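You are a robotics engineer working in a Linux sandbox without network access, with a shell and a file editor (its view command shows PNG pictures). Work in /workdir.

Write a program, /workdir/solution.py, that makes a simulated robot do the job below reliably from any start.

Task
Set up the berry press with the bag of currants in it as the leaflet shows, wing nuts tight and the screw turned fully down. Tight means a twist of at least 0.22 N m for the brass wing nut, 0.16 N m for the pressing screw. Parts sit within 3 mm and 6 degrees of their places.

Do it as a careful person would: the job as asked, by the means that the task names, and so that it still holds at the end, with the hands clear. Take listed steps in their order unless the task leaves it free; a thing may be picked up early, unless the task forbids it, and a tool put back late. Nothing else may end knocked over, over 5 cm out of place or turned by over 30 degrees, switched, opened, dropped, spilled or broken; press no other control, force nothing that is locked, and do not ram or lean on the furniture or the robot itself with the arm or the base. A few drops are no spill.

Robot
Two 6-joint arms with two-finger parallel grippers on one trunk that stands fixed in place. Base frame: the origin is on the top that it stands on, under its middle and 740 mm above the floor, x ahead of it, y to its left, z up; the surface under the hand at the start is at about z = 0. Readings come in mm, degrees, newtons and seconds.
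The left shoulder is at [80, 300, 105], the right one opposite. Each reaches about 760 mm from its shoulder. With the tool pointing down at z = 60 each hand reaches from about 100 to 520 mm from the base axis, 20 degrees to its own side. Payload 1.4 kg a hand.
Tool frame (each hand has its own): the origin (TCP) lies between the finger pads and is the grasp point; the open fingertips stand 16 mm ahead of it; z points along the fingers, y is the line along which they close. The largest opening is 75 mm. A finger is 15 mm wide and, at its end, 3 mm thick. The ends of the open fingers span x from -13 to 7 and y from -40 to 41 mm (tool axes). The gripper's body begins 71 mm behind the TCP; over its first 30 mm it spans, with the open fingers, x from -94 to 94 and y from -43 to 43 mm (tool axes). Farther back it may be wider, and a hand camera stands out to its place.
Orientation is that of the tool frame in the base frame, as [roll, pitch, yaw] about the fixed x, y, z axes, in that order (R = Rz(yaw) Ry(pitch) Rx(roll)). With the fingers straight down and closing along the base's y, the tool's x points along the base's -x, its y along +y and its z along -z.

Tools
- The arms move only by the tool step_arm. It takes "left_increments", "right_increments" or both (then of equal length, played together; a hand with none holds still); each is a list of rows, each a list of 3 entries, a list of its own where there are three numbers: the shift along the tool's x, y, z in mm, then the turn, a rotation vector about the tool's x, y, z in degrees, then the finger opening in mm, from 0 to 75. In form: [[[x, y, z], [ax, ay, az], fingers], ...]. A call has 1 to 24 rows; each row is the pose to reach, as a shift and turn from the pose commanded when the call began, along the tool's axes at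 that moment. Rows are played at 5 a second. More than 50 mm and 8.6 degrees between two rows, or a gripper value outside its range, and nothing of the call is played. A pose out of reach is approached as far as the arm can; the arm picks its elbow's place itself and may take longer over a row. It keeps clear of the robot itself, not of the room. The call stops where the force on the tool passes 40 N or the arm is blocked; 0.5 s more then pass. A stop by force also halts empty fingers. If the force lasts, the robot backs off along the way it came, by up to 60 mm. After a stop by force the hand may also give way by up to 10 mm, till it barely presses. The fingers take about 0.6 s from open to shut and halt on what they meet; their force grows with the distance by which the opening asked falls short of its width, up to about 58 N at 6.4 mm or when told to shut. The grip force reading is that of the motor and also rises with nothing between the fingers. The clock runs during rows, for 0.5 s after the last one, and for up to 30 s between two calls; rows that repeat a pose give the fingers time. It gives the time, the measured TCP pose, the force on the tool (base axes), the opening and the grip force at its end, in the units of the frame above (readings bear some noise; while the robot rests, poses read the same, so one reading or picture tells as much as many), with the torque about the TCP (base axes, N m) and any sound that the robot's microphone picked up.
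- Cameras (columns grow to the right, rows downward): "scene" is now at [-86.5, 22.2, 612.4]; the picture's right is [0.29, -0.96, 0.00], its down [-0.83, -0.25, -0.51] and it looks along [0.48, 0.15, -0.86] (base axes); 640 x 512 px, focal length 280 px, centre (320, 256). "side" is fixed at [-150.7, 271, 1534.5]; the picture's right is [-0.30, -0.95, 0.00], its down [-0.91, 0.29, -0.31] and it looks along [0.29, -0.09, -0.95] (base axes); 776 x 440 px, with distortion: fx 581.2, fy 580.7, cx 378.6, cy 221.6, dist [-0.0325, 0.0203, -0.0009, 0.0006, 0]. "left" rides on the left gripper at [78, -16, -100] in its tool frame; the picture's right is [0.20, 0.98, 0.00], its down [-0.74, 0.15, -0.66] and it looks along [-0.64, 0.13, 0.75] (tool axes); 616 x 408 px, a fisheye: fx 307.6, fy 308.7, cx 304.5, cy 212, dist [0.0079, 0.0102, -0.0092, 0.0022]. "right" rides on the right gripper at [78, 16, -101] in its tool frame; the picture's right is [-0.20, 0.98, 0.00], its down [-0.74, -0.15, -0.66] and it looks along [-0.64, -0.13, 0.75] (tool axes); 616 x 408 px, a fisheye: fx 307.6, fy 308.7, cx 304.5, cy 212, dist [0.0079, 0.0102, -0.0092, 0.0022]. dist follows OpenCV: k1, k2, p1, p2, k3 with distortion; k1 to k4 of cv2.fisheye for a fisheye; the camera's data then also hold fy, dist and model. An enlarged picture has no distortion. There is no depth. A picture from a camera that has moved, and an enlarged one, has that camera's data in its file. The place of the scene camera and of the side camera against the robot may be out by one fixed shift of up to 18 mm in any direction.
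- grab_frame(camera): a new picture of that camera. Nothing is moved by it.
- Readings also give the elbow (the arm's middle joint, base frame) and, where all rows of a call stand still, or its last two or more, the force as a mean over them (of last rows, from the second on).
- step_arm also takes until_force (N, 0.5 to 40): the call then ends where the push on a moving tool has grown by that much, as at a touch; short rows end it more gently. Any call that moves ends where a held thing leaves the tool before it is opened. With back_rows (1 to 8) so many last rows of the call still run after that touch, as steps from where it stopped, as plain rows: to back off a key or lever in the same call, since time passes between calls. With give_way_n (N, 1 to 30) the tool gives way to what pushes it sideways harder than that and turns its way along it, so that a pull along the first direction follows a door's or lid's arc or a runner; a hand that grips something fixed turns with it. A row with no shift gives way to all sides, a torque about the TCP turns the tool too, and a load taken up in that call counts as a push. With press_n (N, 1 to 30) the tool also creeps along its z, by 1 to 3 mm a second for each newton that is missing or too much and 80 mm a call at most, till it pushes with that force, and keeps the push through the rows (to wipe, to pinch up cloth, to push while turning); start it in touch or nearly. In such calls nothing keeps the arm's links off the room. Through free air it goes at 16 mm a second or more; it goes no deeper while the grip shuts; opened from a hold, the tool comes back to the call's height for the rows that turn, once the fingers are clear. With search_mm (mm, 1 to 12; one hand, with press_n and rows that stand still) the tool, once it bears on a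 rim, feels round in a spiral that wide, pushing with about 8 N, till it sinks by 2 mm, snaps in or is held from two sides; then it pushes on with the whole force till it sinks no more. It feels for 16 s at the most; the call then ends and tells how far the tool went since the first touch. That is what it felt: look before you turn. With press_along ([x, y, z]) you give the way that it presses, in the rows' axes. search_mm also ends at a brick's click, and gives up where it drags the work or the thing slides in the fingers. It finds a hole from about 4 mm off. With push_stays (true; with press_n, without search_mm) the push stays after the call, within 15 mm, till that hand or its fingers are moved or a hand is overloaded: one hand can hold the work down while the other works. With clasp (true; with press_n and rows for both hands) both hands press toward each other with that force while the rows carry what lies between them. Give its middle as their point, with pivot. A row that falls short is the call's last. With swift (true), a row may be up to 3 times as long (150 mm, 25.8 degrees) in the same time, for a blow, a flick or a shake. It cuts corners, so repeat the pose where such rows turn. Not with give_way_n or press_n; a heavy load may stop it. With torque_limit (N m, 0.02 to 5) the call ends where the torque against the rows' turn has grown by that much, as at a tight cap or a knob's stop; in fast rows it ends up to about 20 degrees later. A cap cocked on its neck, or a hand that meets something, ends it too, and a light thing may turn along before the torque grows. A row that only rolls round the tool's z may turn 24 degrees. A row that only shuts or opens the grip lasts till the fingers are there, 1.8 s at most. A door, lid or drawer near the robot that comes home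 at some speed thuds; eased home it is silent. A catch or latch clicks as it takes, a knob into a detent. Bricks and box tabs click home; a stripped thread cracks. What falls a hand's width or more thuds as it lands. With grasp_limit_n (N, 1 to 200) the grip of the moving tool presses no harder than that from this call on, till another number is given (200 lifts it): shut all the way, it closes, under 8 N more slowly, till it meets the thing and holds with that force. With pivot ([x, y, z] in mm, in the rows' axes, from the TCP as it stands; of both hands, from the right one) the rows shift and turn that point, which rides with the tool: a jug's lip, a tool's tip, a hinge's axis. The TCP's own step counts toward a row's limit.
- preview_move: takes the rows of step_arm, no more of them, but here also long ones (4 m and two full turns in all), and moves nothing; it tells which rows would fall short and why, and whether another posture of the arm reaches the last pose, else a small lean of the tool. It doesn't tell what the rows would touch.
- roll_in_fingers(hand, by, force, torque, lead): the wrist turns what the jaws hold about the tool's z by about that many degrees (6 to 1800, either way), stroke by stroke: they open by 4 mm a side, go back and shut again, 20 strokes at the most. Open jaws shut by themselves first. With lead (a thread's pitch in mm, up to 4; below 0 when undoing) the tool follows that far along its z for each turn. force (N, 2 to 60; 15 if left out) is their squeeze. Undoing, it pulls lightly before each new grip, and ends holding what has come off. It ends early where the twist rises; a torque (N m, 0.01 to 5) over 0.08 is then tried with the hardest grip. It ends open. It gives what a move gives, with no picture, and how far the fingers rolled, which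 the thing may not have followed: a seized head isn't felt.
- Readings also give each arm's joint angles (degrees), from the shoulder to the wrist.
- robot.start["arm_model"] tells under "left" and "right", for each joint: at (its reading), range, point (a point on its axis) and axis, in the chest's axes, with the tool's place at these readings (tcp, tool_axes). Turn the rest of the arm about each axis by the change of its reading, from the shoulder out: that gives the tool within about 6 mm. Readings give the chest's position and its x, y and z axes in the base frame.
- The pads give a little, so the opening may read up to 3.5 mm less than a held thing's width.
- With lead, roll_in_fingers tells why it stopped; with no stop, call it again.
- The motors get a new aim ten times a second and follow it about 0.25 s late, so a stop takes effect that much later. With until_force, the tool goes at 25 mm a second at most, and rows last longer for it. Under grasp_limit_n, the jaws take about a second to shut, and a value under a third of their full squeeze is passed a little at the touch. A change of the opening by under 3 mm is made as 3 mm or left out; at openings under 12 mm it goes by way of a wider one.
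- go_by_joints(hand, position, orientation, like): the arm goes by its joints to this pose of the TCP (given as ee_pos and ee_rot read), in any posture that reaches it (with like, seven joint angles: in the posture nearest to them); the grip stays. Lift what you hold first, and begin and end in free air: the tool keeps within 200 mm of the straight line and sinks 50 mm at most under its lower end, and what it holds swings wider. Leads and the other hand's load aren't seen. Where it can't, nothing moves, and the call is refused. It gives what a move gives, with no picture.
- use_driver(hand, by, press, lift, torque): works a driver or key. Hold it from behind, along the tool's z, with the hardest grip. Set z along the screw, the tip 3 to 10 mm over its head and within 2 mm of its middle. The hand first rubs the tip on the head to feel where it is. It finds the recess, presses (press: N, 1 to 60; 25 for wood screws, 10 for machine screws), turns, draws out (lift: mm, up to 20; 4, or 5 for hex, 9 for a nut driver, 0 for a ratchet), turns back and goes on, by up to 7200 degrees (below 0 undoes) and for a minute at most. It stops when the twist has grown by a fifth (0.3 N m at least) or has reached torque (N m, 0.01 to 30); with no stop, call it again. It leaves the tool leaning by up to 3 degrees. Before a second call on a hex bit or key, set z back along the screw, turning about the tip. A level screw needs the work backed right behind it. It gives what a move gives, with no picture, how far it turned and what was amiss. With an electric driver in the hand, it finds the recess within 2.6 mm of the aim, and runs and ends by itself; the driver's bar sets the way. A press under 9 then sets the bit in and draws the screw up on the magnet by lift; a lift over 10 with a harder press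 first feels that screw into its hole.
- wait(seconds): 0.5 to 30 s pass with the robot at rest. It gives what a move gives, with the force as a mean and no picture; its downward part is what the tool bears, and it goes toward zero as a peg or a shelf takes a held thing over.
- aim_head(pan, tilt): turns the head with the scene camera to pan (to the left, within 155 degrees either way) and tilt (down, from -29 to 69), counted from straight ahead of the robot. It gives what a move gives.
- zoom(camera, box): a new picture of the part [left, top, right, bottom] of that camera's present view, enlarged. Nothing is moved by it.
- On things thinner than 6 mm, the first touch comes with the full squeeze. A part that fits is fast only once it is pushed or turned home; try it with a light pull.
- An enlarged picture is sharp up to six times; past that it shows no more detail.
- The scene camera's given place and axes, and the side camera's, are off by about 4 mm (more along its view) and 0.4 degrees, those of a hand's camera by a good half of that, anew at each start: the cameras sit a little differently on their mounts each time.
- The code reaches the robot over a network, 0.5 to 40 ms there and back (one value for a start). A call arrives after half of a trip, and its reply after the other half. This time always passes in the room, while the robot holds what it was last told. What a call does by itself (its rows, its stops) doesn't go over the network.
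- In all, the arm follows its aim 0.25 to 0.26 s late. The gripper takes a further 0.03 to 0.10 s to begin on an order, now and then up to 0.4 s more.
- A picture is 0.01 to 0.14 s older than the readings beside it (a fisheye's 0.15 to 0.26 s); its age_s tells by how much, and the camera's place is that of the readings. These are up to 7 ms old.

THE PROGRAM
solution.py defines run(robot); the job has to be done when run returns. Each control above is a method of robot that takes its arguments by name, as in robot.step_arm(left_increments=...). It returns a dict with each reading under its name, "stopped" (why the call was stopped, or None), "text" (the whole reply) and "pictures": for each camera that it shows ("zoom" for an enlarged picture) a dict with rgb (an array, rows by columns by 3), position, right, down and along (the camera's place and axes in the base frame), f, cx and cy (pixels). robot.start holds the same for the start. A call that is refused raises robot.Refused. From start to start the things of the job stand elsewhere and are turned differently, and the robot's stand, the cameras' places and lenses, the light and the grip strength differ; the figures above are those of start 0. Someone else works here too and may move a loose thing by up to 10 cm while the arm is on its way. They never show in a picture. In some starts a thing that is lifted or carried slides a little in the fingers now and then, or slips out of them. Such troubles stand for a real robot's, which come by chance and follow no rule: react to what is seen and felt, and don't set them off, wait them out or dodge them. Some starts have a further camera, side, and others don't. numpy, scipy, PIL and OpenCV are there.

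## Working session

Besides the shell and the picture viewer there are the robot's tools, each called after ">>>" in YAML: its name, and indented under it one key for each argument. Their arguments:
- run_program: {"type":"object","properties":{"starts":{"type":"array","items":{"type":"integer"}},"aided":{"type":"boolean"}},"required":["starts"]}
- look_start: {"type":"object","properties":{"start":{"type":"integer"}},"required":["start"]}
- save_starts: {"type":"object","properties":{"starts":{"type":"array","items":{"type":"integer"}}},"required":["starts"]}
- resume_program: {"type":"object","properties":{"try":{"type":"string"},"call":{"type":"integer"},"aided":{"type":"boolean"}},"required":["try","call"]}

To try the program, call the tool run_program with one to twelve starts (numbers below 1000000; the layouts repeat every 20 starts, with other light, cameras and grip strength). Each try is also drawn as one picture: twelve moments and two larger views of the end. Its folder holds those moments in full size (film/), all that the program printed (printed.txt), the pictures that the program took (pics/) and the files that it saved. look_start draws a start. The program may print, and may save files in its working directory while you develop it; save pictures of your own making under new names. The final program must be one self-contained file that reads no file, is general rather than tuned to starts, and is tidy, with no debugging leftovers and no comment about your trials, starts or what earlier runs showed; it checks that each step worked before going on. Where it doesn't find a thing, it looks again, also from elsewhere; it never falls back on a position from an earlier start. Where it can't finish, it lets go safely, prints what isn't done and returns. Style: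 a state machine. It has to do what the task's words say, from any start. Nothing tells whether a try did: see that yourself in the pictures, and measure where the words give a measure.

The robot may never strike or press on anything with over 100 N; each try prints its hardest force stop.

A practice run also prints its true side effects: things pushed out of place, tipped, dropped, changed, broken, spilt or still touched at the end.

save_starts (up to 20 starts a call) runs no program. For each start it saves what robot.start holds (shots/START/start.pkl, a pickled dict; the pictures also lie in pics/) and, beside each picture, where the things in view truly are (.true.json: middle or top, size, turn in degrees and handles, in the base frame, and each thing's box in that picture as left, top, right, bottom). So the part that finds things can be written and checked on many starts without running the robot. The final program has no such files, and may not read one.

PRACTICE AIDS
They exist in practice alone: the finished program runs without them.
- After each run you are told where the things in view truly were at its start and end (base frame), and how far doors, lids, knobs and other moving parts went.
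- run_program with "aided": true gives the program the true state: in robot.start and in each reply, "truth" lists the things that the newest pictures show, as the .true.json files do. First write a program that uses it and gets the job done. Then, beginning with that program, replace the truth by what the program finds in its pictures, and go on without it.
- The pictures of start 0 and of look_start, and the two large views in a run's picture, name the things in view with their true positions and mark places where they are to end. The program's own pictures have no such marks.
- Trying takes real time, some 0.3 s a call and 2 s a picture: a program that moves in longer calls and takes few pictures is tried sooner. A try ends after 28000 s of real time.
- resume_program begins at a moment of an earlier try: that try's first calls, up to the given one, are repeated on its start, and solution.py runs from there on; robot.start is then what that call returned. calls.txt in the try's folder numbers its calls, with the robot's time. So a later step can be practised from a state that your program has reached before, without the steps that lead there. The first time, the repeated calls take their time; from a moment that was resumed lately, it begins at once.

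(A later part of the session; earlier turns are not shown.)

```bash
cd /workdir/dev; cat src/b_shapes.py
```

```text
# ---------------------------------------------------------------------------------- shapes


def lathe(profile, pose=HERE, sides=24, arc=None):
    """A solid turned about z from a profile of (radius, z) corners, listed anticlockwise."""
    profile = np.array(profile, float)
    count = len(profile)
    angles = np.radians(np.linspace(*arc, sides + 1) if arc else np.arange(sides) * 360 / sides)
    radii = np.maximum(profile[:, 0] * 2 / (1 + np.cos((angles[1] - angles[0]) / 2)), 1e-4)
    corners = np.stack([np.outer(np.cos(angles), radii), np.outer(np.sin(angles), radii),
                        np.tile(profile[:, 1], (len(angles), 1))], -1).reshape(-1, 3)
    faces = []
    for i, j in itertools.product(range(sides), range(count)):
        a, b, k = i * count, (i + 1) % len(angles) * count, (j + 1) % count
        faces += [(a + j, b + j, b + k), (a + j, b + k, a + k)]
    if arc:
        last = sides * count
        for j in range(1, count - 1):
            faces += [(0, j, j + 1), (last, last + j + 1, last + j)]
    return apply(pose, corners), np.array(faces)


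def tube(inner, outer, bottom, top, pose=HERE, sides=24, arc=None):
    return lathe([(inner, bottom), (outer, bottom), (outer, top), (inner, top)], pose, sides, arc)


def hull(corners, pose=HERE):
    corners = np.array(corners, float)
    shell = ConvexHull(corners)
    faces = shell.simplices.copy()
    a, b, c = corners[faces].swapaxes(0, 1)
    inward = (np.cross(b - a, c - a) * shell.equations[:, :3]).sum(1) < 0
    faces[inward] = faces[inward, ::-1]
    return apply(pose, corners), faces


def box(xs, ys, zs, pose=HERE):
    return hull(list(itertools.product(xs, ys, zs)), pose)


def ball(radius, pose):
    return lathe([(radius * np.sin(a), -radius * np.cos(a)) for a in np.linspace(0, np.pi, 10)], pose, 18)


class Shape:
    """A triangle mesh of solids, with the edges that can show in a picture."""

    def __init__(self, solids):
        starts = np.cumsum([0] + [len(corners) for corners, _ in solids])
        self.corners = np.vstack([corners for corners, _ in solids])
        faces = np.vstack([faces + start for (_, faces), start in zip(solids, starts)])
        a, b, c = self.corners[faces].swapaxes(0, 1)
        normals = np.cross(b - a, c - a)
        real = norm(normals) > 5e-3
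        self.faces, self.areas = faces[real], norm(normals[real]) / 2
        self.normals = normals[real] / (2 * self.areas[:, None])
        self.centre = (self.corners.min(0) + self.corners.max(0)) / 2
        self.radius = norm(self.corners - self.centre).max()

    @cached_property
    def edges(self):
        """Rows of two corners, the two faces that meet there, and whether they meet sharply."""
        meeting = {}
        for index, face in enumerate(self.faces.tolist()):
            for pair in itertools.combinations(sorted(face), 2):
                meeting.setdefault(pair, []).append(index)
        edges = np.array([(*pair, *faces) for pair, faces in meeting.items() if len(faces) == 2])
        cosine = (self.normals[edges[:, 2]] * self.normals[edges[:, 3]]).sum(1)
        return np.c_[edges, cosine < 0.85][cosine < 0.9995]

    @cache
    def cloud(self, spacing):
        """Points spread over the surface."""
        random = np.random.default_rng(0)
        count = int(6 * self.areas.sum() / spacing ** 2) + 50
        faces = self.faces[random.choice(len(self.faces), count, p=self.areas / self.areas.sum())]
        points = (self.corners[faces] * random.dirichlet((1, 1, 1), count)[..., None]).sum(1)
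        return points[np.unique(np.round(points / spacing), axis=0, return_index=True)[1]]


POST_SPACING, POST_TOP, POST_SHOULDER = 100, 174.6, 142.3
TRAY_FLOOR, RECESS_FLOOR = 33.4, 27.9
LUG_SPACING, TOP_LUG = 71.7, 79.2
GRID_HEIGHT, HALF_HEIGHT, PIN_SHAFT, YOKE_EYE, YOKE_HUB = 16, 90, 62.6, 14, 18
HOLDER_TOP, HOLDER_FLOOR = 40, 6
PIN_HOLES, SCREW_HOLE = (shift(28, -38), shift(-28, -38)), shift(0, 29)
BAR_HEIGHT = 77.1


def press_solids():
    solids = [box((-58.5, 58.5), (-121.2, 121.2), (0, 8.1)),
              lathe([(0, 26), (55, 26), (55, 30.9), (84.9, 30.9), (84.9, TRAY_FLOOR), (52.8, TRAY_FLOOR),
                     (52.8, RECESS_FLOOR), (0, RECESS_FLOOR)], sides=56),
              tube(82.9, 86.8, 30.7, 48.8, sides=52, arc=(-170.1, 170.1)),
              box((-115, -80), (-16.6, 16.6), (31, 33.3))]
    for side in (1, -1):
        solids += [box((-115, -82.9), (14.2 * side, 16.6 * side), (33.3, 45.7)),
                   lathe([(0, 8.1), (12.8, 8.1), (12.8, 39.7), (8.8, 39.7), (8.8, POST_SHOULDER), (5.8, POST_SHOULDER),
                          (5.8, POST_TOP), (0, POST_TOP)], shift(0, side * POST_SPACING))]
        solids += [tube(0, 3.3, 8, 9, shift(x, side * 108), 12) for x in (46, -46)]
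    return solids


def grid_solids():
    slats = [box((x - 5.3, x + 5.3), (-length, length), (0.2, GRID_HEIGHT - 0.2))
             for x, length in ((0, 45), (29, 33.4), (-29, 33.4))]
    return [tube(42.7, 51.4, 0, GRID_HEIGHT, sides=48)] + slats


def half_solids():
    solids = [box((53, 59.4), (-9.6, 9.6), (0, HALF_HEIGHT), turn(Z, 22.26 * (k - 3.5))) for k in range(8)]
    for band in (24, 60.1):
        solids.append(tube(60, 61.7, band, band + 19.1, sides=24, arc=(-88.8, 88.8)))
        for side, lug in ((-1, band - 0.2), (1, band + 10)):
            solids += [tube(5.2, 7.9, lug, lug + 9.1, shift(0, side * LUG_SPACING), 16),
                       box((5.9, 8.8), (side * 60, side * 69.7), (lug + 0.1, lug + 9))]
    return solids


def yoke_solids():
    solids = [tube(8.5, 16.9, 0, YOKE_HUB, sides=32)]
    for end in turn(Z, [0, 180]):
        solids += [tube(6.4, 13.9, 0, YOKE_EYE, end @ shift(0, POST_SPACING), 32),
                   box((-8.4, 8.4), (12.9, 90), (0.1, 13.5), end)]
    return solids


def nut_solids():
    wing = [(x, y, z) for x, z in ((9, 0.5), (20.9, 11.9), (20.5, 19.5), (15.3, 22), (9, 11.5)) for y in (-2.2, 2.2)]
    return [tube(6.1, 10.5, 0, 12)] + [hull(wing, end) for end in turn(Z, [0, 180])]


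def screw_solids():
    return [lathe([(0, 0), (5.3, 0), (6.7, 1.4), (6.7, 68.1), (11.9, 68.1), (11.9, 86), (0, 86)]),
            tube(0, 5.9, -52.4, 52.4, shift(z=BAR_HEIGHT) @ turn(Y, 90)),
            ball(8.2, shift(52.4, 0, BAR_HEIGHT)), ball(8.2, shift(-52.4, 0, BAR_HEIGHT))]


def holder_solids():
    holes = [tube(0, radius, HOLDER_TOP - 0.2, HOLDER_TOP + 0.1, hole)
             for radius, hole in ((8.5, SCREW_HOLE), (4.35, PIN_HOLES[0]), (4.35, PIN_HOLES[1]))]
    return [box((-41.7, 41.7), (-54.7, 54.7), (0, HOLDER_TOP))] + holes


def foot_solids():
    outline = [(sx * x, sy * y, z) for x, y in ((35.2, 93.5), (29, 99.7))
               for sx in (1, -1) for sy in (1, -1) for z in (-0.1, 0)]
    return [hull(outline)] + [tube(0, 2.8, -0.05, 0.05, shift(x, y), 12) for x in (20, -20) for y in (50, 90, -50, -90)]


@cache
def gripper_shape(gap):
    """The fingers and the gripper's body, a little larger than they are."""
    finger = [(12, -1, 18), (-9, -1, 18), (11, 5, 18), (-9, 5, 18), (11, 22, -42), (-55, 24, -42), (-64, -1, -45),
              (11, -1, -68), (11, 31, -68), (-70, 31, -68), (-70, -1, -68)]
    return Shape([hull((np.array(finger) + (0, gap / 2, 0)) * (1, side, 1)) for side in (1, -1)]
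                 + [box((-90, 16), (-65, 65), (-100, -64))])


@dataclass(frozen=True, eq=False)
class Kind:
    """A sort of thing: its shape, colour, turn that leaves it the same (0: any) and ways to lie on the table."""
    shape: Shape
    colour: str
    period: int
    rests: tuple = (HERE,)


KINDS = {
    "press": Kind(Shape(press_solids()), "green", 360),
    "grid": Kind(Shape(grid_solids()), None, 180),
    "half": Kind(Shape(half_solids()), "dark", 360),
    "pin": Kind(Shape([lathe([(0, 0), (3.5, 0), (3.5, PIN_SHAFT), (7.4, PIN_SHAFT), (7.4, 80.5), (6, 82), (0, 82)])]),
                None, 0, ()),
    "bag": Kind(Shape([lathe([(0, 0), (44.9, 0), (46, 10), (46, 47.8), (7.2, 55.8), (9.2, 73), (0, 73)], sides=48)]),
                "purple", 0),
    "disc": Kind(Shape([lathe([(0, 0), (51.4, 0), (51.4, 6.1), (17.8, 6.1), (17.8, 28), (0, 28)], sides=48)]),
                 "green", 0),
    "yoke": Kind(Shape(yoke_solids()), "green", 180),
    "nut": Kind(Shape(nut_solids()), "brass", 180),
    "screw": Kind(Shape(screw_solids()), "steel", 180, (shift(z=6.6) @ turn(X, 86),)),
    "holder": Kind(Shape(holder_solids()), None, 360),
    "foot": Kind(Shape(foot_solids()), "steel", 180),
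    "leaflet": Kind(Shape([hull([(x, y, z) for x, z in ((0, 0), (3, 0), (140, 265), (143, 264)) for y in (-210, 210)])]),
                    "pale", 360),
    "basin": Kind(Shape([lathe([(0, 0), (58, 0), (80, 20), (95, 50), (105, 86), (0, 86)], sides=40)]), "pale", 0),
}
MAST = Shape([tube(0, 50, 0, 15), hull([(x - z * 0.29, y, z) for x in (-28, 28) for y in (-28, 28) for z in (0, 480)])])


def kind_of(name):
    """Things are named by their kind, and with a number where there are two."""
    return KINDS[name.split()[0]]
```

```bash
cd /workdir/dev; cat src/c_vision.py
```

```text
# ---------------------------------------------------------------------------------- pictures

EDGE_BINS = 8
EDGE_CONTRAST = 0.05


def edge_maps(image, spread):
    """For each direction of an edge's normal, how clearly such an edge lies near each pixel."""
    gx, gy = (cv2.Sobel(image, cv2.CV_32F, *order, scale=0.25) for order in ((1, 0), (0, 1)))
    xx, yy, xy = (cv2.transform(a * b, np.ones((1, 3))) for a, b in ((gx, gx), (gy, gy), (gx, gy)))
    power, angle = cv2.magnitude(xx - yy, 2 * xy), cv2.phase(xx - yy, 2 * xy)
    strength = power / (power + EDGE_CONTRAST ** 2)
    disc = cv2.getStructuringElement(cv2.MORPH_ELLIPSE, (2 * spread + 1,) * 2)
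    maps = np.stack([cv2.GaussianBlur(cv2.dilate(
        strength * np.maximum(np.cos(angle - np.float32(2 * np.pi * k / EDGE_BINS)), 0) ** 2, disc), (0, 0), 0.6 * spread)
        for k in range(EDGE_BINS)])
    return maps - 0.5 * maps.mean(0)


def edge_bin(normals):
    return np.round(np.arctan2(normals[..., 1], normals[..., 0]) * EDGE_BINS / np.pi).astype(int) % EDGE_BINS


class Picture:
    """A camera's picture. Points and poses given to it are in the camera's axes."""

    def __init__(self, data):
        self.rgb = data["rgb"]
        self.size = np.array(self.rgb.shape[1::-1])
        self.focal = np.array([data["f"], data.get("fy", data["f"])])
        self.centre = np.array([data["cx"], data["cy"]]) - 0.5
        self.fisheye = data["dist"] if data.get("model") == "fisheye" else None
        u, _, v = np.linalg.svd(np.array([data["right"], data["down"], data["along"]]).T)
        self.stated = shift(*data["position"])
        self.stated[:3, :3] = u @ v

    @cached_property
    def image(self):
        return cv2.GaussianBlur(np.sqrt(self.rgb.astype(np.float32) / 255), (0, 0), 0.7)

    @cached_property
    def edges(self):
        return edge_maps(self.image, 2)

    def project(self, points):
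        if self.fisheye is None:
            return points[..., :2] / np.maximum(points[..., 2:], 1e-3) * self.focal + self.centre
        off_axis = norm(points[..., :2]) + 1e-9
        angle = np.arctan2(off_axis, points[..., 2])
        bent = angle * np.polyval([*self.fisheye[::-1], 1], np.minimum(angle ** 2, 2.5))
        return points[..., :2] * (bent / off_axis)[..., None] * self.focal + self.centre

    def shows(self, pixels, border=5):
        return ((pixels > border) & (pixels < self.size - 1 - border)).all(-1)

    def motion(self, pose, points):
        """How far each point of a body moves in the picture with each number of the body's twist."""
        steps = apply(pose @ twist(np.eye(6) * 0.01), points)
        return np.moveaxis(self.project(steps) - self.project(apply(pose, points)), 0, -1) / 0.01

    def crossings(self, pixels, normals, reach):
        """Along each normal, the offsets of the edges that cross it and how clear they are."""
        offsets = np.arange(-reach - 2, reach + 3.0)
        profile = 0
        for aside in (-1.5, 0, 1.5):
            line = (pixels + aside * normals[:, ::-1] * (1, -1))[:, None] + normals[:, None] * offsets[:, None]
            profile = profile + cv2.remap(self.image, line.astype(np.float32), None, cv2.INTER_LINEAR,
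                                          borderMode=cv2.BORDER_REPLICATE) / 3
        slope = norm(profile[:, 2:] - profile[:, :-2])
        before, at, after = slope[:, :-2], slope[:, 1:-1], slope[:, 2:]
        peak = (at > before) & (at >= after)
        return (offsets[2:-2] + peak * 0.5 * (before - after) / np.minimum(before - 2 * at + after, -1e-9),
                peak * at ** 2 / (at ** 2 + EDGE_CONTRAST ** 2))


def hidden(points, bodies):
    """Which points the bodies, pairs of a shape and its pose, hide from an eye at the origin."""
    result = np.zeros(len(points), bool)
    ranges = norm(points)
    rays = (points / ranges[:, None]).astype(np.float32)
    for shape, pose in bodies:
        near = np.flatnonzero(~result & (norm(np.cross(rays, apply(pose, [shape.centre]))) < shape.radius))
        if not len(near):
            continue
        corners, normals = apply(pose, shape.corners), shape.normals @ pose[:3, :3].T
        heights = (corners[shape.faces[:, 0]] * normals).sum(1)
        facing = np.flatnonzero(heights < 0)
        a, b, c = corners[shape.faces[facing]].swapaxes(0, 1)
        ray, face = np.nonzero(np.logical_and.reduce(
            [rays[near] @ np.cross(u, v).T.astype(np.float32) <= 0 for u, v in ((a, b), (b, c), (c, a))]))
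        ray, face = near[ray], facing[face]
        slant = np.minimum((rays[ray] * normals[face]).sum(1), -1e-9)
        behind = ranges[ray] - heights[face] / slant
        result[ray[(behind > 0.4) & (behind * -slant > 0.05)]] = True
    return result


def behind_balls(points, centres, radii):
    ranges = norm(points)[:, None]
    along = points @ centres.T / ranges
    return ((norm(centres) ** 2 - along ** 2 < radii ** 2) & (along > 0) & (along < ranges)).any(1)


def outline(shape, pose, spacing):
    """Points of a body's creases and contours that an eye at the origin sees, and their tangents."""
    eye = inv(pose)[:3, 3]
    facing = ((eye - shape.corners[shape.faces[:, 0]]) * shape.normals).sum(1) > 0
    first, second = facing[shape.edges[:, 2]], facing[shape.edges[:, 3]]
    start, end = shape.corners[shape.edges[(first != second) | (first & (shape.edges[:, 4] > 0)), :2]].swapaxes(0, 1)
    rays = (start + end) / 2 - eye
    lengths = norm(np.cross(end - start, rays)) / norm(rays) + 1e-9
    total = np.r_[0, np.cumsum(lengths)]
    marks = np.arange(spacing / 2, total[-1], spacing)
    edge = np.searchsorted(total, marks) - 1
    tangents = (end - start)[edge]
    points = start[edge] + tangents * ((marks - total[edge]) / lengths[edge])[:, None]
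    seen = ~hidden(apply(pose, points), [(shape, pose)])
    return points[seen], (tangents / norm(tangents)[:, None])[seen]


@dataclass
class Match:
    """A body's pose in a picture, the information on its twist, and the share of its edges that were found."""
    pose: np.ndarray
    information: np.ndarray
    quality: float
    points: int


class Fit:
    """Fits a shape to a picture, near an expected pose with a given covariance of its twist."""

    def __init__(self, picture, shape, pose, covariance, covered):
        self.picture, self.shape, self.pose, self.covered = picture, shape, pose, covered
        self.covariance = covariance + 1e-6 * np.eye(6)
        distance = norm(apply(pose, [shape.centre]))[0]
        self.spacing = max(2.5 * distance / picture.focal[0], shape.radius / 45)

    def trace(self, pose):
        """The visible edge points, their pixels and their normals in the picture."""
        points, tangents = outline(self.shape, pose, self.spacing)
        seen = apply(pose, points)
        pixels = self.picture.project(seen)
        keep = self.picture.shows(pixels) & (seen[:, 2] > 15)
        keep[keep] = ~self.covered(seen[keep])
        along = self.picture.project(apply(pose, (points + 0.05 * tangents)[keep])) - pixels[keep]
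        return points[keep], pixels[keep], along[:, ::-1] * (-1, 1) / (norm(along)[:, None] + 1e-12)

    def guesses(self):
        """The best twists on a lattice over the ways in which the body's picture is uncertain."""
        points, pixels, normals = self.trace(self.pose)
        if len(points) < 12:
            return []
        some = slice(None, None, len(points) // 150 + 1)
        points, pixels, normals = points[some], pixels[some], normals[some]
        root = np.linalg.cholesky(self.covariance)
        motion = self.picture.motion(self.pose, points) @ root
        _, spreads, modes = np.linalg.svd(np.einsum("ni,nij->nj", normals, motion) / np.sqrt(len(points)), False)
        if spreads[0] < 1:
            return [np.zeros(6)]
        step = 1.5
        while np.prod(2 * np.round(3.2 * spreads / step) + 1) > 30000:
            step *= 1.15
        counts = np.round(3.2 * spreads / step)
        lattice = np.stack(np.meshgrid(*[np.arange(-n, n + 1) * step / s for n, s in zip(counts, spreads + 1e-9)]), -1)
        lattice = lattice.reshape(-1, 6)
        lattice = lattice[norm(lattice) < 4]
        moved = (lattice @ modes).astype(np.float32) @ motion.reshape(-1, 6).T.astype(np.float32)
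        moved = np.clip(moved.reshape(len(lattice), -1, 2) + (pixels + 0.5).astype(np.float32), 0, self.picture.size - 1)
        moved = moved.astype(np.int32)
        scores = self.picture.edges[edge_bin(normals), moved[..., 1], moved[..., 0]].mean(1) - 0.003 * norm(lattice) ** 2
        found, least = [], scores.max() - 0.06
        while len(found) < 3 and scores.max() > least:
            best = lattice[scores.argmax()]
            found.append(root @ (best @ modes))
            scores[norm((lattice - best) * spreads) < 2.5 * step] = -1
        return found

    def refine(self, guess):
        prior = np.linalg.inv(self.covariance)
        for widths in ((3, 2), (1.4, 1), (0.8, 0.8)):
            pose = self.pose @ twist(guess)
            points, pixels, normals = self.trace(pose)
            if len(points) < 12:
                return None
            slopes = np.einsum("ni,nij->nj", normals, self.picture.motion(pose, points))
            offsets, clarity = self.picture.crossings(pixels, normals, int(3 * widths[0] + 2))
            change = np.zeros(6)
            for width in np.repeat(widths, 4):
                misses = offsets - (slopes @ change)[:, None]
                votes = clarity * np.exp(-0.5 * (misses / width) ** 2)
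                weights = 1 / (votes.sum(1) + 0.15) / max(width, 1) ** 2
                information = slopes.T @ (slopes * (weights * votes.sum(1))[:, None])
                pull = slopes.T @ (weights * (votes * misses).sum(1))
                change += np.linalg.solve(information + prior, pull - prior @ (guess + change))
            guess = untwist(inv(self.pose) @ pose @ twist(change))
        unbiased = np.linalg.solve(information + 0.05 * np.eye(6), prior @ guess)
        quality = (clarity * (abs(misses) < 1.2)).max(1).mean()
        return Match(self.pose @ twist(guess + unbiased), information, quality, len(points))

    def best(self):
        matches = filter(None, map(self.refine, self.guesses()))
        return max(matches, key=lambda match: match.quality, default=None)


COLOURS = ("green", "purple", "brass", "dark", "steel", "pale")


def colour_maps(rgb):
    """How much each pixel has of each colour, judged against the wood of the table."""
    red, green, blue = np.moveaxis(np.log(cv2.blur(rgb, (3, 3)) + np.float32(8)), -1, 0)
    tints = np.stack([green - red, blue - green, (red + green + blue) / 3])
    wood = (abs(tints[:2] + 0.3) < 0.2).all(0)
    if wood.any():
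        wood &= tints[2] >= np.percentile(tints[2][wood], 40)
        tints -= np.median(tints[:, wood], 1)[:, None, None]
    greener, bluer, lighter = tints
    excess = (greener - 0.35, np.minimum(bluer - greener, bluer) - 0.14, -bluer - 0.33,
              np.minimum(-lighter - 0.3, 0.22 - greener),
              np.minimum.reduce([-lighter - 0.1, greener + bluer - 0.08, 0.4 - greener]),
              np.minimum.reduce([greener - 0.12, bluer - 0.1, lighter + 0.4]))
    return np.clip(0.5 + 6 * np.stack(excess), 0, 1)


@cache
def template(kind, rest, bearing, height):
    """Edge points, their tangents and surface points of a thing at rest, seen from a direction."""
    shape, pose = kind.shape, centred(kind, rest)
    eye = turn(Z, bearing) @ turn(Y, -height) @ shift(600)
    points, tangents = outline(shape, inv(eye) @ pose, shape.radius / 15)
    surface = shape.cloud(shape.radius / 6)
    surface = surface[~hidden(apply(inv(eye) @ pose, surface), [(shape, inv(eye) @ pose)])]
    some, few = (np.linspace(0, len(rows) - 1, count).astype(int) for rows, count in ((points, 72), (surface, 24)))
    return np.vstack([apply(pose, points[some]), apply(pose, points[some] + tangents[some]), apply(pose, surface[few])])


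def centred(kind, rest):
    """The pose of a thing that lies on the table with its middle over the origin."""
    middle = apply(kind.rests[rest], [kind.shape.centre])[0]
    return shift(-middle[0], -middle[1]) @ kind.rests[rest]


class TopView:
    """A picture laid flat on the table, in which things are sought at every place and turn."""
    PIXEL, LEVEL, CELL, STEP = 1.25, 15, 120, 4
    UNSEEN = 0.22

    def __init__(self, picture, eye, covered, centre, reach):
        self.picture, self.eye, self.corner = picture, eye[:3, 3], np.array(centre[:2]) - reach
        axis = np.arange(0, 2 * reach, self.PIXEL)
        points = apply(inv(eye) @ shift(*self.corner, self.LEVEL), np.stack(np.meshgrid(axis, axis, [0]), -1)[:, :, 0])
        pixels = picture.project(points).astype(np.float32)
        edges = edge_maps(cv2.remap(picture.image, pixels, None, cv2.INTER_LINEAR), 3)
        colours = [cv2.remap(layer, pixels, None, cv2.INTER_LINEAR) for layer in colour_maps(picture.rgb)]
        self.maps = np.concatenate([edges, colours]).astype(np.float32)
        self.maps[:, ~picture.shows(pixels, 3)] = self.UNSEEN
        self.rays = points[2::5, 2::5]
        self.hide(covered)

    def hide(self, covered):
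        """Leave out what something else covers."""
        unseen = covered(self.rays.reshape(-1, 3)).reshape(self.rays.shape[:2]).astype(np.uint8)
        unseen = cv2.resize(unseen, self.maps.shape[1:], interpolation=cv2.INTER_NEAREST)
        self.maps[:, cv2.dilate(unseen, np.ones((5, 5), np.uint8)) > 0] = self.UNSEEN

    def search(self, kind, centre, reach, rest=0):
        """Candidates, as pairs of a score and a pose, for a thing whose middle lies in a square."""
        count = int(np.ceil(2 * reach / self.CELL))
        offsets = (np.arange(count) + 0.5) * 2 * reach / count - reach
        found = []
        for offset in itertools.product(offsets, offsets):
            cell = np.add(centre[:2], offset)
            span = reach / count + kind.shape.radius
            low, high = (np.maximum((cell + side * span - self.corner) / self.PIXEL, 0).astype(int) for side in (-1, 1))
            colour = self.maps[EDGE_BINS + COLOURS.index(kind.colour or "dark"), low[1]:high[1], low[0]:high[0]]
            if (colour > 0.6).sum() * self.PIXEL ** 2 > 0.05 * kind.shape.radius ** 2:
                found += self.search_cell(kind, rest, cell, reach / count)
        return found

    def search_cell(self, kind, rest, cell, reach):
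        period = kind.period if abs(kind.rests[rest][2, 2]) > 0.999 else 360
        yaws = np.linspace(0, period, int(period * min(kind.shape.radius, 100) / 400) + 1, endpoint=False)
        eye = self.eye - (*cell, 0)
        bearing, height = np.degrees([np.arctan2(eye[1], eye[0]), np.arctan2(eye[2], norm(eye[:2]))])
        points = apply(turn(Z, yaws), [template(kind, rest, round((bearing - yaw) / 20) * 20 % 360,
                                                round(height / 14) * 14) for yaw in yaws])
        scale = (eye[2] - self.LEVEL) / np.maximum(eye[2] - points[..., 2:], 30)
        flat = eye[:2] + (points[..., :2] - eye[:2]) * scale
        layers = np.full(points.shape[:2], EDGE_BINS + COLOURS.index(kind.colour or "dark"))
        layers[:, 72:144] = edge_bin((flat[:, 72:144] - flat[:, :72])[..., ::-1] * (-1, 1))
        steps = np.arange(-reach, reach + self.STEP, self.STEP)
        size = self.maps.shape[1]
        index = ((flat + cell - self.corner)[:, 72:, :, None] + scale[:, 72:, :, None] * steps) / self.PIXEL + 0.5
        index = np.clip(index, 0, size - 1).astype(np.int32)
        rows = ((layers[:, 72:, None] * size + index[:, :, 1]) * size).astype(np.int32)
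        scores = np.empty((len(yaws), len(steps), len(steps)))
        for k in range(len(yaws)):
            values = self.maps.take(rows[k, :, None, :] + index[k, :, 0, :, None])
            scores[k] = values[:72].mean(0) * (np.minimum(0.4 + values[72:].mean(0), 1) if kind.colour else 1)
        found = []
        for _ in range(2):
            k, i, j = np.unravel_index(scores.argmax(), scores.shape)
            pose = shift(cell[0] + steps[i], cell[1] + steps[j]) @ turn(Z, yaws[k]) @ centred(kind, rest)
            found.append((scores[k, i, j], pose))
            scores[:, np.hypot(*np.ix_(steps - steps[i], steps - steps[j])) < 25] = -1
        return found
```

```bash
cd /workdir/dev; cat src/d_belief.py src/f_rig.py src/g_eyes.py src/h_places.py
```

```text
# ---------------------------------------------------------------------------------- the belief

ON_TOP = np.array([1, 1, 0, 0, 0, 1])
ARM_WANDER = np.array([0.9, 0.9, 0.9, 0.25, 0.25, 0.25])


@dataclass
class Place:
    """A thing's pose is its parent's, then the pivot, an uncertain twist about it, and the remainder."""
    parent: str
    pivot: np.ndarray
    remainder: np.ndarray


class Belief:
    """A Kalman filter over the errors of the arms and cameras and the places of the things.

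    Methods that take a state also take a stack of states, which gives their derivatives.
    """

    def __init__(self):
        self.state, self.covariance = np.zeros(0), np.zeros((0, 0))
        self.slots, self.places, self.joints = {}, {}, {}
        self.define("head shift", [11, 11, 11])
        self.define("head mount", [3, 3, 5, 0.4, 0.4, 0.4])
        for hand in SIDE:
            self.define(hand + " base", [4, 4, 4, 0.8, 0.8, 0.8], [0, 0, -3, 0, -0.8, 0])
            self.define(hand + " zeros", [1.5, 1.5, 1.5, 2.2, 2.2, 2.2])
            self.define(hand + " sag", [0, 0.06, 0.06, 0.3, 0.5, 0], [0, 0.1, 0.07, 0.4, 0.7, 0])
            self.define(hand + " wander", ARM_WANDER)
            self.define(hand + " mount", [1.8, 1.8, 3.5, 0.25, 0.25, 0.25])

    def define(self, key, sigmas, mean=0):
        if key not in self.slots:
            self.slots[key] = slice(len(self.state), len(self.state) + len(sigmas))
            self.state, self.covariance = np.pad(self.state, (0, len(sigmas))), np.pad(self.covariance, (0, len(sigmas)))
        slot = self.slots[key]
        self.state[slot] = mean
        self.covariance[slot] = self.covariance[:, slot] = 0
        self.loosen(key, sigmas)

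    def loosen(self, key, sigmas):
        self.covariance[self.slots[key], self.slots[key]] += np.diag(np.square(sigmas))

    def value(self, key, state=None):
        return (self.state if state is None else state)[..., self.slots[key]]

    def moved(self, hand, joints):
        """Take an arm's new joint readings. What was known of its small errors fades as it moves."""
        travel = norm(joints - self.joints.get(hand, joints))
        self.joints[hand] = joints
        if travel > 0.02:
            kept, slot = np.exp(-(travel + 1.5) / 30), self.slots[hand + " wander"]
            self.state[slot] *= kept
            self.covariance[slot] *= kept
            self.covariance[:, slot] *= kept
            self.loosen(hand + " wander", ARM_WANDER * np.sqrt(1 - kept ** 2))

    def base(self, hand, state=None):
        return shoulder(hand) @ shift(z=-105) @ twist(self.value(hand + " base", state)) @ shift(z=105)

    def joint_errors(self, hand, joints, state=None):
        return self.value(hand + " zeros", state) + self.value(hand + " sag", state) * gravity_torques(joints)

    def frames(self, hand, joints=None, state=None):
        """Where an arm's links and tool truly are at these joint readings."""
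        joints = self.joints[hand] if joints is None else joints
        frames = links(self.base(hand, state), joints + self.joint_errors(hand, joints, state))
        return frames[:-1] + [frames[-1] @ twist(self.value(hand + " wander", state))]

    def joints_for(self, hand, tool):
        """The joint readings at which the tool truly is at a pose."""
        true = solve(self.base(hand), tool @ inv(twist(self.value(hand + " wander"))))
        return true - self.joint_errors(hand, true - self.joint_errors(hand, true))

    def pose(self, name, state=None):
        """The pose of a hand's tool or of a thing, in the base frame."""
        if name == "table":
            return HERE
        if name in SIDE:
            return self.frames(name, state=state)[-1]
        place = self.places[name]
        return self.pose(place.parent, state) @ place.pivot @ twist(self.value(name, state)) @ place.remainder

    def relative(self, name, other):
        return inv(self.pose(other)) @ self.pose(name)

    def eye(self, camera, picture, state=None):
        """The true pose of the camera that has just taken this picture."""
        if camera == "scene":
            error = shift(*np.moveaxis(self.value("head shift", state), -1, 0))
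            return error @ picture.stated @ twist(self.value("head mount", state))
        mount = inv(links(shoulder(camera), self.joints[camera])[-1]) @ picture.stated
        return self.pose(camera, state) @ mount @ twist(self.value(camera + " mount", state))

    def linearise(self, function):
        """A pose that depends on the state, and the derivative of its twist."""
        pose = function(self.state)
        varied = function(self.state + 1e-3 * np.eye(len(self.state)))
        return pose, untwist(inv(pose) @ varied).T / 1e-3

    def put(self, name, parent, pose, sigmas, about=None):
        """Start afresh with a thing at a pose on its parent, uncertain about a pivot in the parent's axes."""
        pivot = shift(*apply(pose, [kind_of(name).shape.centre])[0]) if about is None else about
        self.places[name] = Place(parent, pivot, inv(pivot) @ pose)
        self.define(name, sigmas)

    def hand_on(self, name, parent, pose, kept, sigmas, about=None):
        """Give a thing a new parent. The twist from this pose on it is kept in part, and else settles to zero."""
        pivot = shift(*pose[:3, 3]) if about is None else about
        place = Place(parent, pivot, inv(pivot) @ pose)

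        def offset(state):
            return untwist(inv(self.pose(parent, state) @ pivot) @ self.pose(name, state) @ inv(place.remainder)) * kept

        mean, slot = offset(self.state), self.slots[name]
        change = np.eye(len(self.state))
        change[slot] = (offset(self.state + 1e-3 * change) - mean).T / 1e-3
        self.state[slot], self.covariance = mean, change @ self.covariance @ change.T
        self.places[name] = place
        self.loosen(name, sigmas)

    def observe(self, slopes, miss, noise):
        gain = np.linalg.solve(slopes @ self.covariance @ slopes.T + noise, slopes @ self.covariance).T
        self.state = self.state + gain @ miss
        self.covariance = self.covariance - gain @ slopes @ self.covariance
        self.covariance = (self.covariance + self.covariance.T) / 2


# ---------------------------------------------------------------------------------- the robot

ROW_SHIFT, ROW_TURN, ROWS_PER_CALL = 48, 8.3, 24


class Rig:
    """The robot's controls. Every reply's readings go to the belief."""

    def __init__(self, robot, belief):
        self.robot, self.belief = robot, belief
        self.reply, self.read, self.gap = None, {}, {}
        self.asked_gap = dict.fromkeys(SIDE, WIDE_OPEN)
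        self.take(robot.start)
        self.view = Picture(robot.start["pictures"]["scene"])

    def take(self, reply):
        self.reply = reply
        for hand in SIDE:
            pose = shift(*reply[hand + "_ee_pos"])
            pose[:3, :3] = Rotation.from_euler("xyz", reply[hand + "_ee_rot"], degrees=True).as_matrix()
            self.read[hand], self.gap[hand] = pose, reply[hand + "_finger_gap"]
            joints = solve(shoulder(hand), pose)
            if np.isfinite(joints).all():
                self.belief.moved(hand, joints)
        return reply

    def force(self, hand):
        return np.array(self.reply[hand + "_ft_force"])

    def rows(self, hand, poses):
        gap = float(self.asked_gap[hand])
        return [[row[:3], row[3:], gap] for row in untwist(inv(self.read[hand]) @ poses).tolist()]

    def play(self, hand, poses, **options):
        """Play tool poses, given as the readings would give them. Returns why it stopped, or None."""
        for first in range(0, len(poses), ROWS_PER_CALL):
            rows = self.rows(hand, poses[first:first + ROWS_PER_CALL])
            if norm(rows[0][0]) > 49.5 or norm(rows[0][1]) > 8.5:
                return "lagging behind"
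            if self.take(self.robot.step_arm(**{hand + "_increments": rows}, **options))["stopped"]:
                return self.reply["stopped"]
        return None

    def steps(self, hand, waypoints, stride):
        """Tool poses along straight lines in joint space, from the present joints through the waypoints."""
        poses = []
        for start, end in itertools.pairwise([self.belief.joints[hand], *waypoints]):
            fine = links(shoulder(hand), np.linspace(start, end, 60))[-1]
            moves = untwist(inv(fine[:-1]) @ fine[1:])
            rows = np.r_[0, np.cumsum(np.maximum(norm(moves[:, :3]) / stride, norm(moves[:, 3:]) / ROW_TURN) + 1e-9)]
            shares = np.interp(np.linspace(0, rows[-1], int(1.1 * rows[-1]) + 2)[1:], rows, np.linspace(0, 1, 60))
            poses.append(links(shoulder(hand), start + shares[:, None] * (end - start))[-1])
        return np.concatenate(poses)

    def travel(self, hand, waypoints, stride=ROW_SHIFT, **options):
        return self.play(hand, self.steps(hand, waypoints, stride), **options)

    def grip(self, hand, gap, rows=1, **options):
        self.asked_gap[hand] = gap
        self.play(hand, np.array([self.read[hand]] * rows), **options)
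        return self.gap[hand]

    def picture(self, camera):
        return Picture(self.robot.grab_frame(camera=camera)["pictures"][camera])

    def close_up(self, point, radius):
        """An enlarged picture of the scene camera round a point. The head turns there if need be."""
        def frame():
            eye = inv(self.belief.eye("scene", self.view))
            centre = apply(eye, [point])[0]
            pixels = self.view.project(centre + radius * np.vstack([np.eye(3), -np.eye(3)]))
            return pixels.min(0), pixels.max(0)

        if not self.view.shows(np.array(frame()), 0).all():
            ray = np.array(point) - (0, 0, self.view.stated[2, 3])
            pan, tilt = np.degrees([np.arctan2(ray[1], ray[0] + 80), np.arctan2(-ray[2], norm(ray[:2]) + 80)])
            self.take(self.robot.aim_head(pan=float(pan), tilt=float(min(tilt, 66))))
            self.view = self.picture("scene")
        low, high = frame()
        size = self.view.size * np.clip(((high - low) / self.view.size).max(), 1 / 6, 1)
        corner = np.clip((low + high - size) / 2, 0, self.view.size - size)
        return Picture(self.robot.zoom(camera="scene", box=[*corner.tolist(), *(corner + size).tolist()])["pictures"]["zoom"])


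# ---------------------------------------------------------------------------------- seeing

GOOD_MATCH = 0.42


class Eyes:
    """Finds and measures things in pictures, and tells the belief."""

    def __init__(self, rig):
        self.rig, self.belief = rig, rig.belief

    def cover(self, camera, picture, but=None):
        """A test for points, in the camera's axes, that the robot or a thing hides."""
        eye = inv(self.belief.eye(camera, picture))
        bodies = [(kind_of(name).shape, eye @ self.belief.pose(name)) for name in self.belief.places if name != but]
        bodies += [(gripper_shape(round(self.rig.gap[hand])), eye @ self.belief.pose(hand)) for hand in SIDE]
        bodies.append((MAST, eye))
        centres, radii = [], []
        for hand in SIDE:
            points, sizes = balls_at(hand, 0, self.belief.frames(hand))
            thick = sizes > (40 if hand == camera else 14.5)
            centres.append(apply(eye, points[thick]))
            radii.append(sizes[thick])
        return lambda points: hidden(points, bodies) | behind_balls(points, np.vstack(centres), np.concatenate(radii))

    def match(self, camera, picture, name):
        """The best fit of a thing near where it is expected, with what the filter needs to use it."""
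        pose, slopes = self.belief.linearise(
            lambda state: inv(self.belief.eye(camera, picture, state)) @ self.belief.pose(name, state))
        shape = kind_of(name).shape
        noise = model_noise(shape, pose)
        covariance = slopes @ self.belief.covariance @ slopes.T + noise
        found = Fit(picture, shape, pose, covariance, self.cover(camera, picture, name)).best()
        return found, pose, slopes, noise

    def measure(self, camera, picture, name, doubt=None, least=GOOD_MATCH):
        """Refine a thing's place from a picture. With doubt, it may have moved that much. Says if it was seen."""
        before = self.belief.covariance.copy()
        if doubt is not None:
            self.belief.loosen(name, doubt)
        found, pose, slopes, noise = self.match(camera, picture, name)
        if found is None or found.quality < least:
            self.belief.covariance = before
            return False
        noise = noise + np.linalg.inv(found.information + 1e-4 * np.eye(6))
        self.belief.observe(slopes, untwist(inv(pose) @ found.pose), noise)
        return True


def model_noise(shape, pose):
    """The covariance of a body's twist that the flaws of its model leave, most along the line of sight."""
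    sight = shape.centre - inv(pose)[:3, 3]
    noise = np.diag([0.2 ** 2] * 3 + [np.degrees(0.15 / shape.radius) ** 2] * 3)
    noise[:3, :3] += np.outer(sight, sight) * (0.15 / shape.radius) ** 2
    lever = np.eye(6)
    lever[:3, 3:] = np.radians(np.cross(np.eye(3), shape.centre))
    return lever @ noise @ lever.T


# ---------------------------------------------------------------------------------- the leaflet's places

LIFTS = {"grid": 25, "half": 25, "pin": 45, "bag": 25, "disc": 25, "yoke": 25, "nut": 25, "screw": 45}
BAG_SEAT = RECESS_FLOOR + GRID_HEIGHT
DISC_SEAT = BAG_SEAT + 55
PIN_SEAT = TRAY_FLOOR + TOP_LUG - PIN_SHAFT
NUT_START, SCREW_START = POST_TOP, POST_SHOULDER + YOKE_HUB


def tracks_to(step):
    """The ways by which a step's part may come to its place, as runs of poses in the press's axes."""
    around = turn(Z, np.arange(0, 360, 15))
    if step == "grid":
        return raised(shift(z=RECESS_FLOOR) @ turn(Z, [0, 180]), [40, 10, 0])
    if step == "left half":
        return shift(0, [[6, 2, 0]], [[32, 14, 0]]) @ shift(z=TRAY_FLOOR) @ turn(Z, 90)
    if step == "right half":
        return shift(0, [[-19, -19, -10, 0]], [[32, 0.5, 0.5, 0]]) @ shift(z=TRAY_FLOOR) @ turn(Z, -90)
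    if step.endswith("pin"):
        return raised(shift(LUG_SPACING * (-1 if step == "front pin" else 1), 0, PIN_SEAT) @ around, [80, 66, 30, 0])
    if step == "bag":
        return raised(shift(z=BAG_SEAT) @ around, [105, 85, 40, 0])
    if step == "disc":
        return raised(shift(z=DISC_SEAT) @ around, [50, 30, 0])
    if step == "yoke":
        return raised(shift(z=POST_SHOULDER) @ turn(Z, [0, 180]), [48, 36, 0])
    if step.endswith("nut"):
        return raised(shift(0, POST_SPACING * SIDE[step.split()[0]], NUT_START) @ around, [16, 4, -6])
    return raised(shift(z=SCREW_START) @ around, [18, 4, -6])
```

```bash
cd /workdir/dev; cat src/e_planner.py
```

```text
# ---------------------------------------------------------------------------------- planning

WIDE_OPEN = 75
TRAVEL_CLEARANCE = 12
LEANS = (-24, -12, 0, 8, 16, 24, 32, 40, 48, 56)


def park_joints(hand):
    return np.array([125 * SIDE[hand], 20, 75, 45, 0, 0.0])


@dataclass(frozen=True, eq=False)
class Grasp:
    """A way to hold a thing. The frame lies in the thing where the pads meet it, with y the closing line."""
    frame: np.ndarray
    lean: float
    width: float
    opening: float
    cost: float = 0
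    round: bool = False

    @cached_property
    def tool(self):
        """The tool's pose in the thing's axes. However it leans, the fingertips end in the frame's xy plane."""
        angle = np.radians(self.lean)
        lowest = 2.5 * np.cos(angle) + (10 * np.sin(angle) if angle > 0 else -7 * np.sin(angle))
        return self.frame @ shift(z=lowest) @ turn(Y, -self.lean) @ DOWN @ shift(1, 0, 2.5 - FINGERTIP)


@cache
def grasps_of(kind):
    """The grasps of a kind of thing, but for those that its symmetry adds."""
    def family(frame, width, spare, cost=0, leans=LEANS, is_round=False):
        return [Grasp(frame, lean, width, min(width + 2 * spare, WIDE_OPEN), cost + (lean / 32) ** 2, is_round)
                for lean in leans]

    across, both_ways = turn(Z, 90), turn(Z, [90, -90])
    if kind == "grid":
        grasps = family(shift(z=4) @ across, 10.6, 7)
        for way in both_ways:
            grasps += family(shift(23, 0, 7) @ way, 56.7, 7, 0.6) + family(shift(37.5, 0, 7) @ way, 27.7, 7, 0.8)
        return grasps
    if kind == "half":
        return [grasp for stave in (-2.5, -1.5, -0.5, 0.5, 1.5, 2.5) for way in both_ways for grasp in
                family(turn(Z, 22.26 * stave) @ shift(56.2, 0, 79.5) @ way, 6.4, 8, 0.15 * stave ** 2)]
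    if kind == "pin":
        return family(shift(z=69), 14.8, 7, is_round=True)
    if kind == "bag":
        return family(shift(z=58), 17, 10, is_round=True)
    if kind == "disc":
        return family(shift(z=11), 35.6, 8, is_round=True)
    if kind == "yoke":
        return [grasp for skew in (-28, -14, 0, 14, 28) for grasp in
                family(shift(z=3) @ turn(Z, 90 + skew), 33.8, 9, (skew / 28) ** 2, is_round=True)]
    if kind == "nut":
        return [grasp for skew in (-24, 0, 24) for grasp in
                family(shift(z=2) @ turn(Z, skew), 21, 9, (skew / 24) ** 2, is_round=True)]
    return (family(shift(z=71), 23.8, 8, is_round=True)
            + family(shift(z=40) @ across @ turn(Y, -90) @ shift(z=-5), 13.4, 8, 0.5, (-40, -32, -24, -16), True))


def symmetries(kind):
    return turn(Z, np.arange(0, 360, kind.period or 15))


class Room:
    """What one arm has to keep clear of: the things, the mast, the table and the robot itself."""
    FAR = 25

    def __init__(self, belief, hand, without=()):
        self.belief, self.hand = belief, hand
        clouds = [MAST.cloud(8)]
        for name in belief.places:
            if name not in without and belief.places[name].parent != hand:
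                shape = kind_of(name).shape
                clouds.append(apply(belief.pose(name), shape.cloud(3 if shape.radius < 170 else 8)))
        other, = set(SIDE) - {hand}
        centres, radii = balls_at(other, WIDE_OPEN, belief.frames(other))
        around = ball(1, HERE)[0][::4]
        clouds.append((centres[:, None] + radii[:, None, None] * around)[radii > 9].reshape(-1, 3))
        self.tree = cKDTree(np.vstack(clouds), balanced_tree=False, compact_nodes=False)

    def clearance(self, joints, gap, load=None):
        """The room that is left at each row of joints, beyond a margin that grows from fingertip to elbow."""
        frames = self.belief.frames(self.hand, joints)
        centres, radii = balls_at(self.hand, gap, frames)
        radii = radii + np.minimum(0.25 * radii, 6)
        if load is not None:
            centres = np.concatenate([centres, apply(frames[-1], load)], 1)
            radii = np.r_[radii, np.full(len(load), 3)]
        room = centres[..., 2] - radii + 2
        for group in (radii < 8, (radii >= 8) & (radii < 30), radii >= 30):
            distance = self.tree.query(centres[:, group], distance_upper_bound=radii[group].max() + self.FAR)[0]
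            room[:, group] = np.minimum(room[:, group], distance - radii[group])
        column, wrist = slice(0, 8), slice(17, None, 2)
        own = norm(centres[:, column, None] - centres[:, None, wrist]) - radii[column, None] - radii[wrist]
        return np.minimum(np.minimum(room[:, 3:].min(1), own.min((1, 2))), self.FAR)

    def route(self, goal, gap, load=None):
        """Waypoints in joint space from where the arm is to the goal, or None."""
        start = self.belief.joints[self.hand]
        ends = np.minimum(self.clearance(np.array([start, goal]), gap, load) - 1, TRAVEL_CLEARANCE)
        tips = self.belief.frames(self.hand, np.array([start, goal]))[-1][:, :3, 3]

        def clear(paths, counts):
            joints = np.concatenate([np.linspace(paths[:, k], paths[:, k + 1], count + 1, axis=1)[:, 1:]
                                     for k, count in enumerate(counts)], 1)
            joints = joints.reshape(-1, 6)
            away = norm(self.belief.frames(self.hand, joints)[-1][:, None, :3, 3] - tips)
            needed = np.minimum((ends + 0.2 * away).min(1), TRAVEL_CLEARANCE)
            return (self.clearance(joints, gap, load) >= needed).reshape(len(paths), -1).all(1)

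        random = np.random.default_rng(0)
        count = 600
        shares = np.stack([random.uniform(-0.3, 0.4, count), random.uniform(0.6, 1.3, count)], 1).clip(0, 1)
        size = random.uniform(0, 1, (count, 1, 1))
        detours = random.normal((0, -22, 0, -8, 0, 0), (9, 12, 16, 18, 6, 6), (count, 2, 6)) * size * 1.6
        detours[0] = 0
        vias = np.clip(start + shares[..., None] * (goal - start) + detours, LOWEST + (8, 50, 35, 8, 8, 3), HIGHEST - 3)
        paths = np.concatenate([np.tile(start, (count, 1, 1)), vias, np.tile(goal, (count, 1, 1))], 1)
        paths = paths[np.argsort(norm(np.diff(paths, axis=1)).sum(1))]
        for batch in np.split(paths, np.r_[1, 20:count:40]):
            for path in batch[clear(batch, (3, 5, 3))]:
                if clear(path[None], (norm(np.diff(path, axis=0)) / 1.2).astype(int) + 1)[0]:
                    return list(path[1:])
        return None


def joint_cost(joints):
    """How awkward a run of postures is; infinite where one is out of reach."""
    room = joint_room(joints).min(-1)
    strain = np.nan_to_num((joints[..., 4] / 70) ** 2 + (joints[..., 5] / 140) ** 2).mean(-1)
    return np.where(room > 3, strain + np.maximum(1 - room / 14, 0) ** 2 * 3, np.inf)


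def back_off(tool, distance):
    """The tool drawn back along its fingers and upward."""
    way = (0, 0, 1) - tool[..., :3, 2]
    return shift(*np.moveaxis(way / norm(way)[..., None] * distance, -1, 0)) @ tool


HOVER = 40


def stances(belief, hand, tracks, grasps, room=None):
    """The cost of holding a thing along each track, a run of its poses ending at rest, with each grasp."""
    tools = tracks[:, None] @ np.array([grasp.tool for grasp in grasps])[None, :, None]
    rest = tools[:, :, -1:]
    joints = belief.joints_for(hand, np.concatenate([tools, back_off(rest, HOVER / 2), back_off(rest, HOVER)], 2))
    costs = joint_cost(joints)
    costs[rest[:, :, 0, 2, 2] > -0.15] = np.inf
    if room is None:
        return costs
    checked = np.full(costs.shape, np.inf)
    for column, grasp in enumerate(grasps):
        rows = np.argsort(costs[:, column])[:10]
        rows = rows[np.isfinite(costs[rows, column])]
        if len(rows):
            held, empty = joints[rows, column, :-3], joints[rows, column, -3:]
            clearance = np.minimum(room.clearance(held.reshape(-1, 6), grasp.width).reshape(len(rows), -1).min(1),
                                   room.clearance(empty.reshape(-1, 6), grasp.opening).reshape(len(rows), -1).min(1))
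            checked[rows, column] = np.where(clearance > 0, costs[rows, column] + 3 / (1 + clearance), np.inf)
    return checked


@dataclass
class Move:
    """One carrying of a thing: the turn that names its pose for the grasp, and the track to its new place."""
    hand: str
    grasp: Grasp
    symmetry: np.ndarray
    track: np.ndarray
    cost: float
    final: bool = True


def raised(poses, heights):
    """Tracks that come straight down on to each of the poses."""
    return shift(z=heights) @ poses[:, None]


def plan_move(belief, name, tracks, lift, rests, banned=()):
    """The best next move of a thing toward one of the tracks: straight there, or to a place to regrasp it."""
    kind, grasps = kind_of(name), grasps_of(name.split()[0])
    own = np.array([grasp.cost for grasp in grasps])
    turns = symmetries(kind)
    rooms = {hand: Room(belief, hand, [name]) for hand in SIDE}
    starts = raised(belief.pose(name) @ turns, [lift, 0])
    picks = {hand: stances(belief, hand, starts, grasps, rooms[hand]) + own for hand in SIDE}
    for hand, grasp in banned:
        picks[hand][:, [other is grasp for other in grasps]] += 2

    def best(hand, tracks, places):
        totals = picks[hand].min(0) + places.min(0)
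        column = totals.argmin()
        return Move(hand, grasps[column], turns[picks[hand][:, column].argmin()],
                    tracks[places[:, column].argmin()], totals[column])

    places = {hand: stances(belief, hand, tracks, grasps, rooms[hand]) for hand in SIDE}
    choice = min((best(hand, tracks, places[hand]) for hand in SIDE), key=lambda move: move.cost)
    if choice.cost > 5.5 and len(rests):
        stops = np.array([raised(rest @ turns, [lift, 0]) for rest in rests])
        rough = {hand: stances(belief, hand, stops.reshape(-1, 2, 4, 4), grasps).reshape(len(rests), len(turns), -1).min(1)
                 for hand in SIDE}
        first = np.min([rough[hand] + picks[hand].min(0) for hand in SIDE], (0, 2))
        second = np.min([rough[hand] + own + places[hand].min(0) for hand in SIDE], (0, 2))
        for stop in stops[np.argsort(first + second)[:5]]:
            there = {hand: stances(belief, hand, stop, grasps, rooms[hand]) for hand in SIDE}
            move = min((best(hand, stop, there[hand]) for hand in SIDE), key=lambda move: move.cost)
            onward = min((there[hand].min(0) + own + places[hand].min(0)).min() for hand in SIDE)
            move.cost, move.final = 2.5 + 0.5 * move.cost + onward, False
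            choice = min(choice, move, key=lambda move: move.cost)
    return choice if np.isfinite(choice.cost) else None


def free_spots(belief, name):
    """Poses in which a thing could be set down on a clear part of the table."""
    kind, press = kind_of(name), belief.pose("press")
    others = [apply(belief.pose(other), kind_of(other).shape.cloud(8))[:, :2] for other in belief.places if other != name]
    spots = np.array(list(itertools.product(range(120, 500, 50), range(-550, 551, 50))))
    spots = spots[abs(spots[:, 1] - press[1, 3]) < 500]
    clear = cKDTree(np.vstack(others + [MAST.cloud(8)[:, :2]])).query(spots)[0] > kind.shape.radius + 22
    spots = spots[clear][np.argsort(norm(spots[clear] - (250, 0)))[:24]]
    yaws = turn(Z, np.arange(0, kind.period or 1, 30))
    return (shift(*spots.T)[:, None] @ yaws @ centred(kind, 0)).reshape(-1, 4, 4)


def viewpoints(belief, hand, point, distance, wrist):
    """Joints from which a hand's camera looks at a point, the nearest to these two wrist angles first."""
    grid = np.array(list(itertools.product(range(0, 360, 15), range(0, 71, 10), range(-120, 121, 20)))).T
    aim = camera_mount(hand) + distance * np.array([-0.5, 0, 0.866])
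    tools = shift(*point) @ turn(Z, grid[0]) @ turn(Y, -grid[1]) @ DOWN @ turn(Z, grid[2]) @ shift(*-aim)
    steep = apply(tools, [camera_mount(hand)])[:, 0, 2] > point[2] + 0.7 * distance
    joints = belief.joints_for(hand, tools[steep])
    joints = joints[joint_room(joints) > 6]
    joints = joints[np.argsort(norm(joints[:, 4:] - wrist) + 0.2 * norm(joints - belief.joints[hand]))[:80]]
    return joints[Room(belief, hand).clearance(joints, WIDE_OPEN) >= Room.FAR] if len(joints) else joints
```

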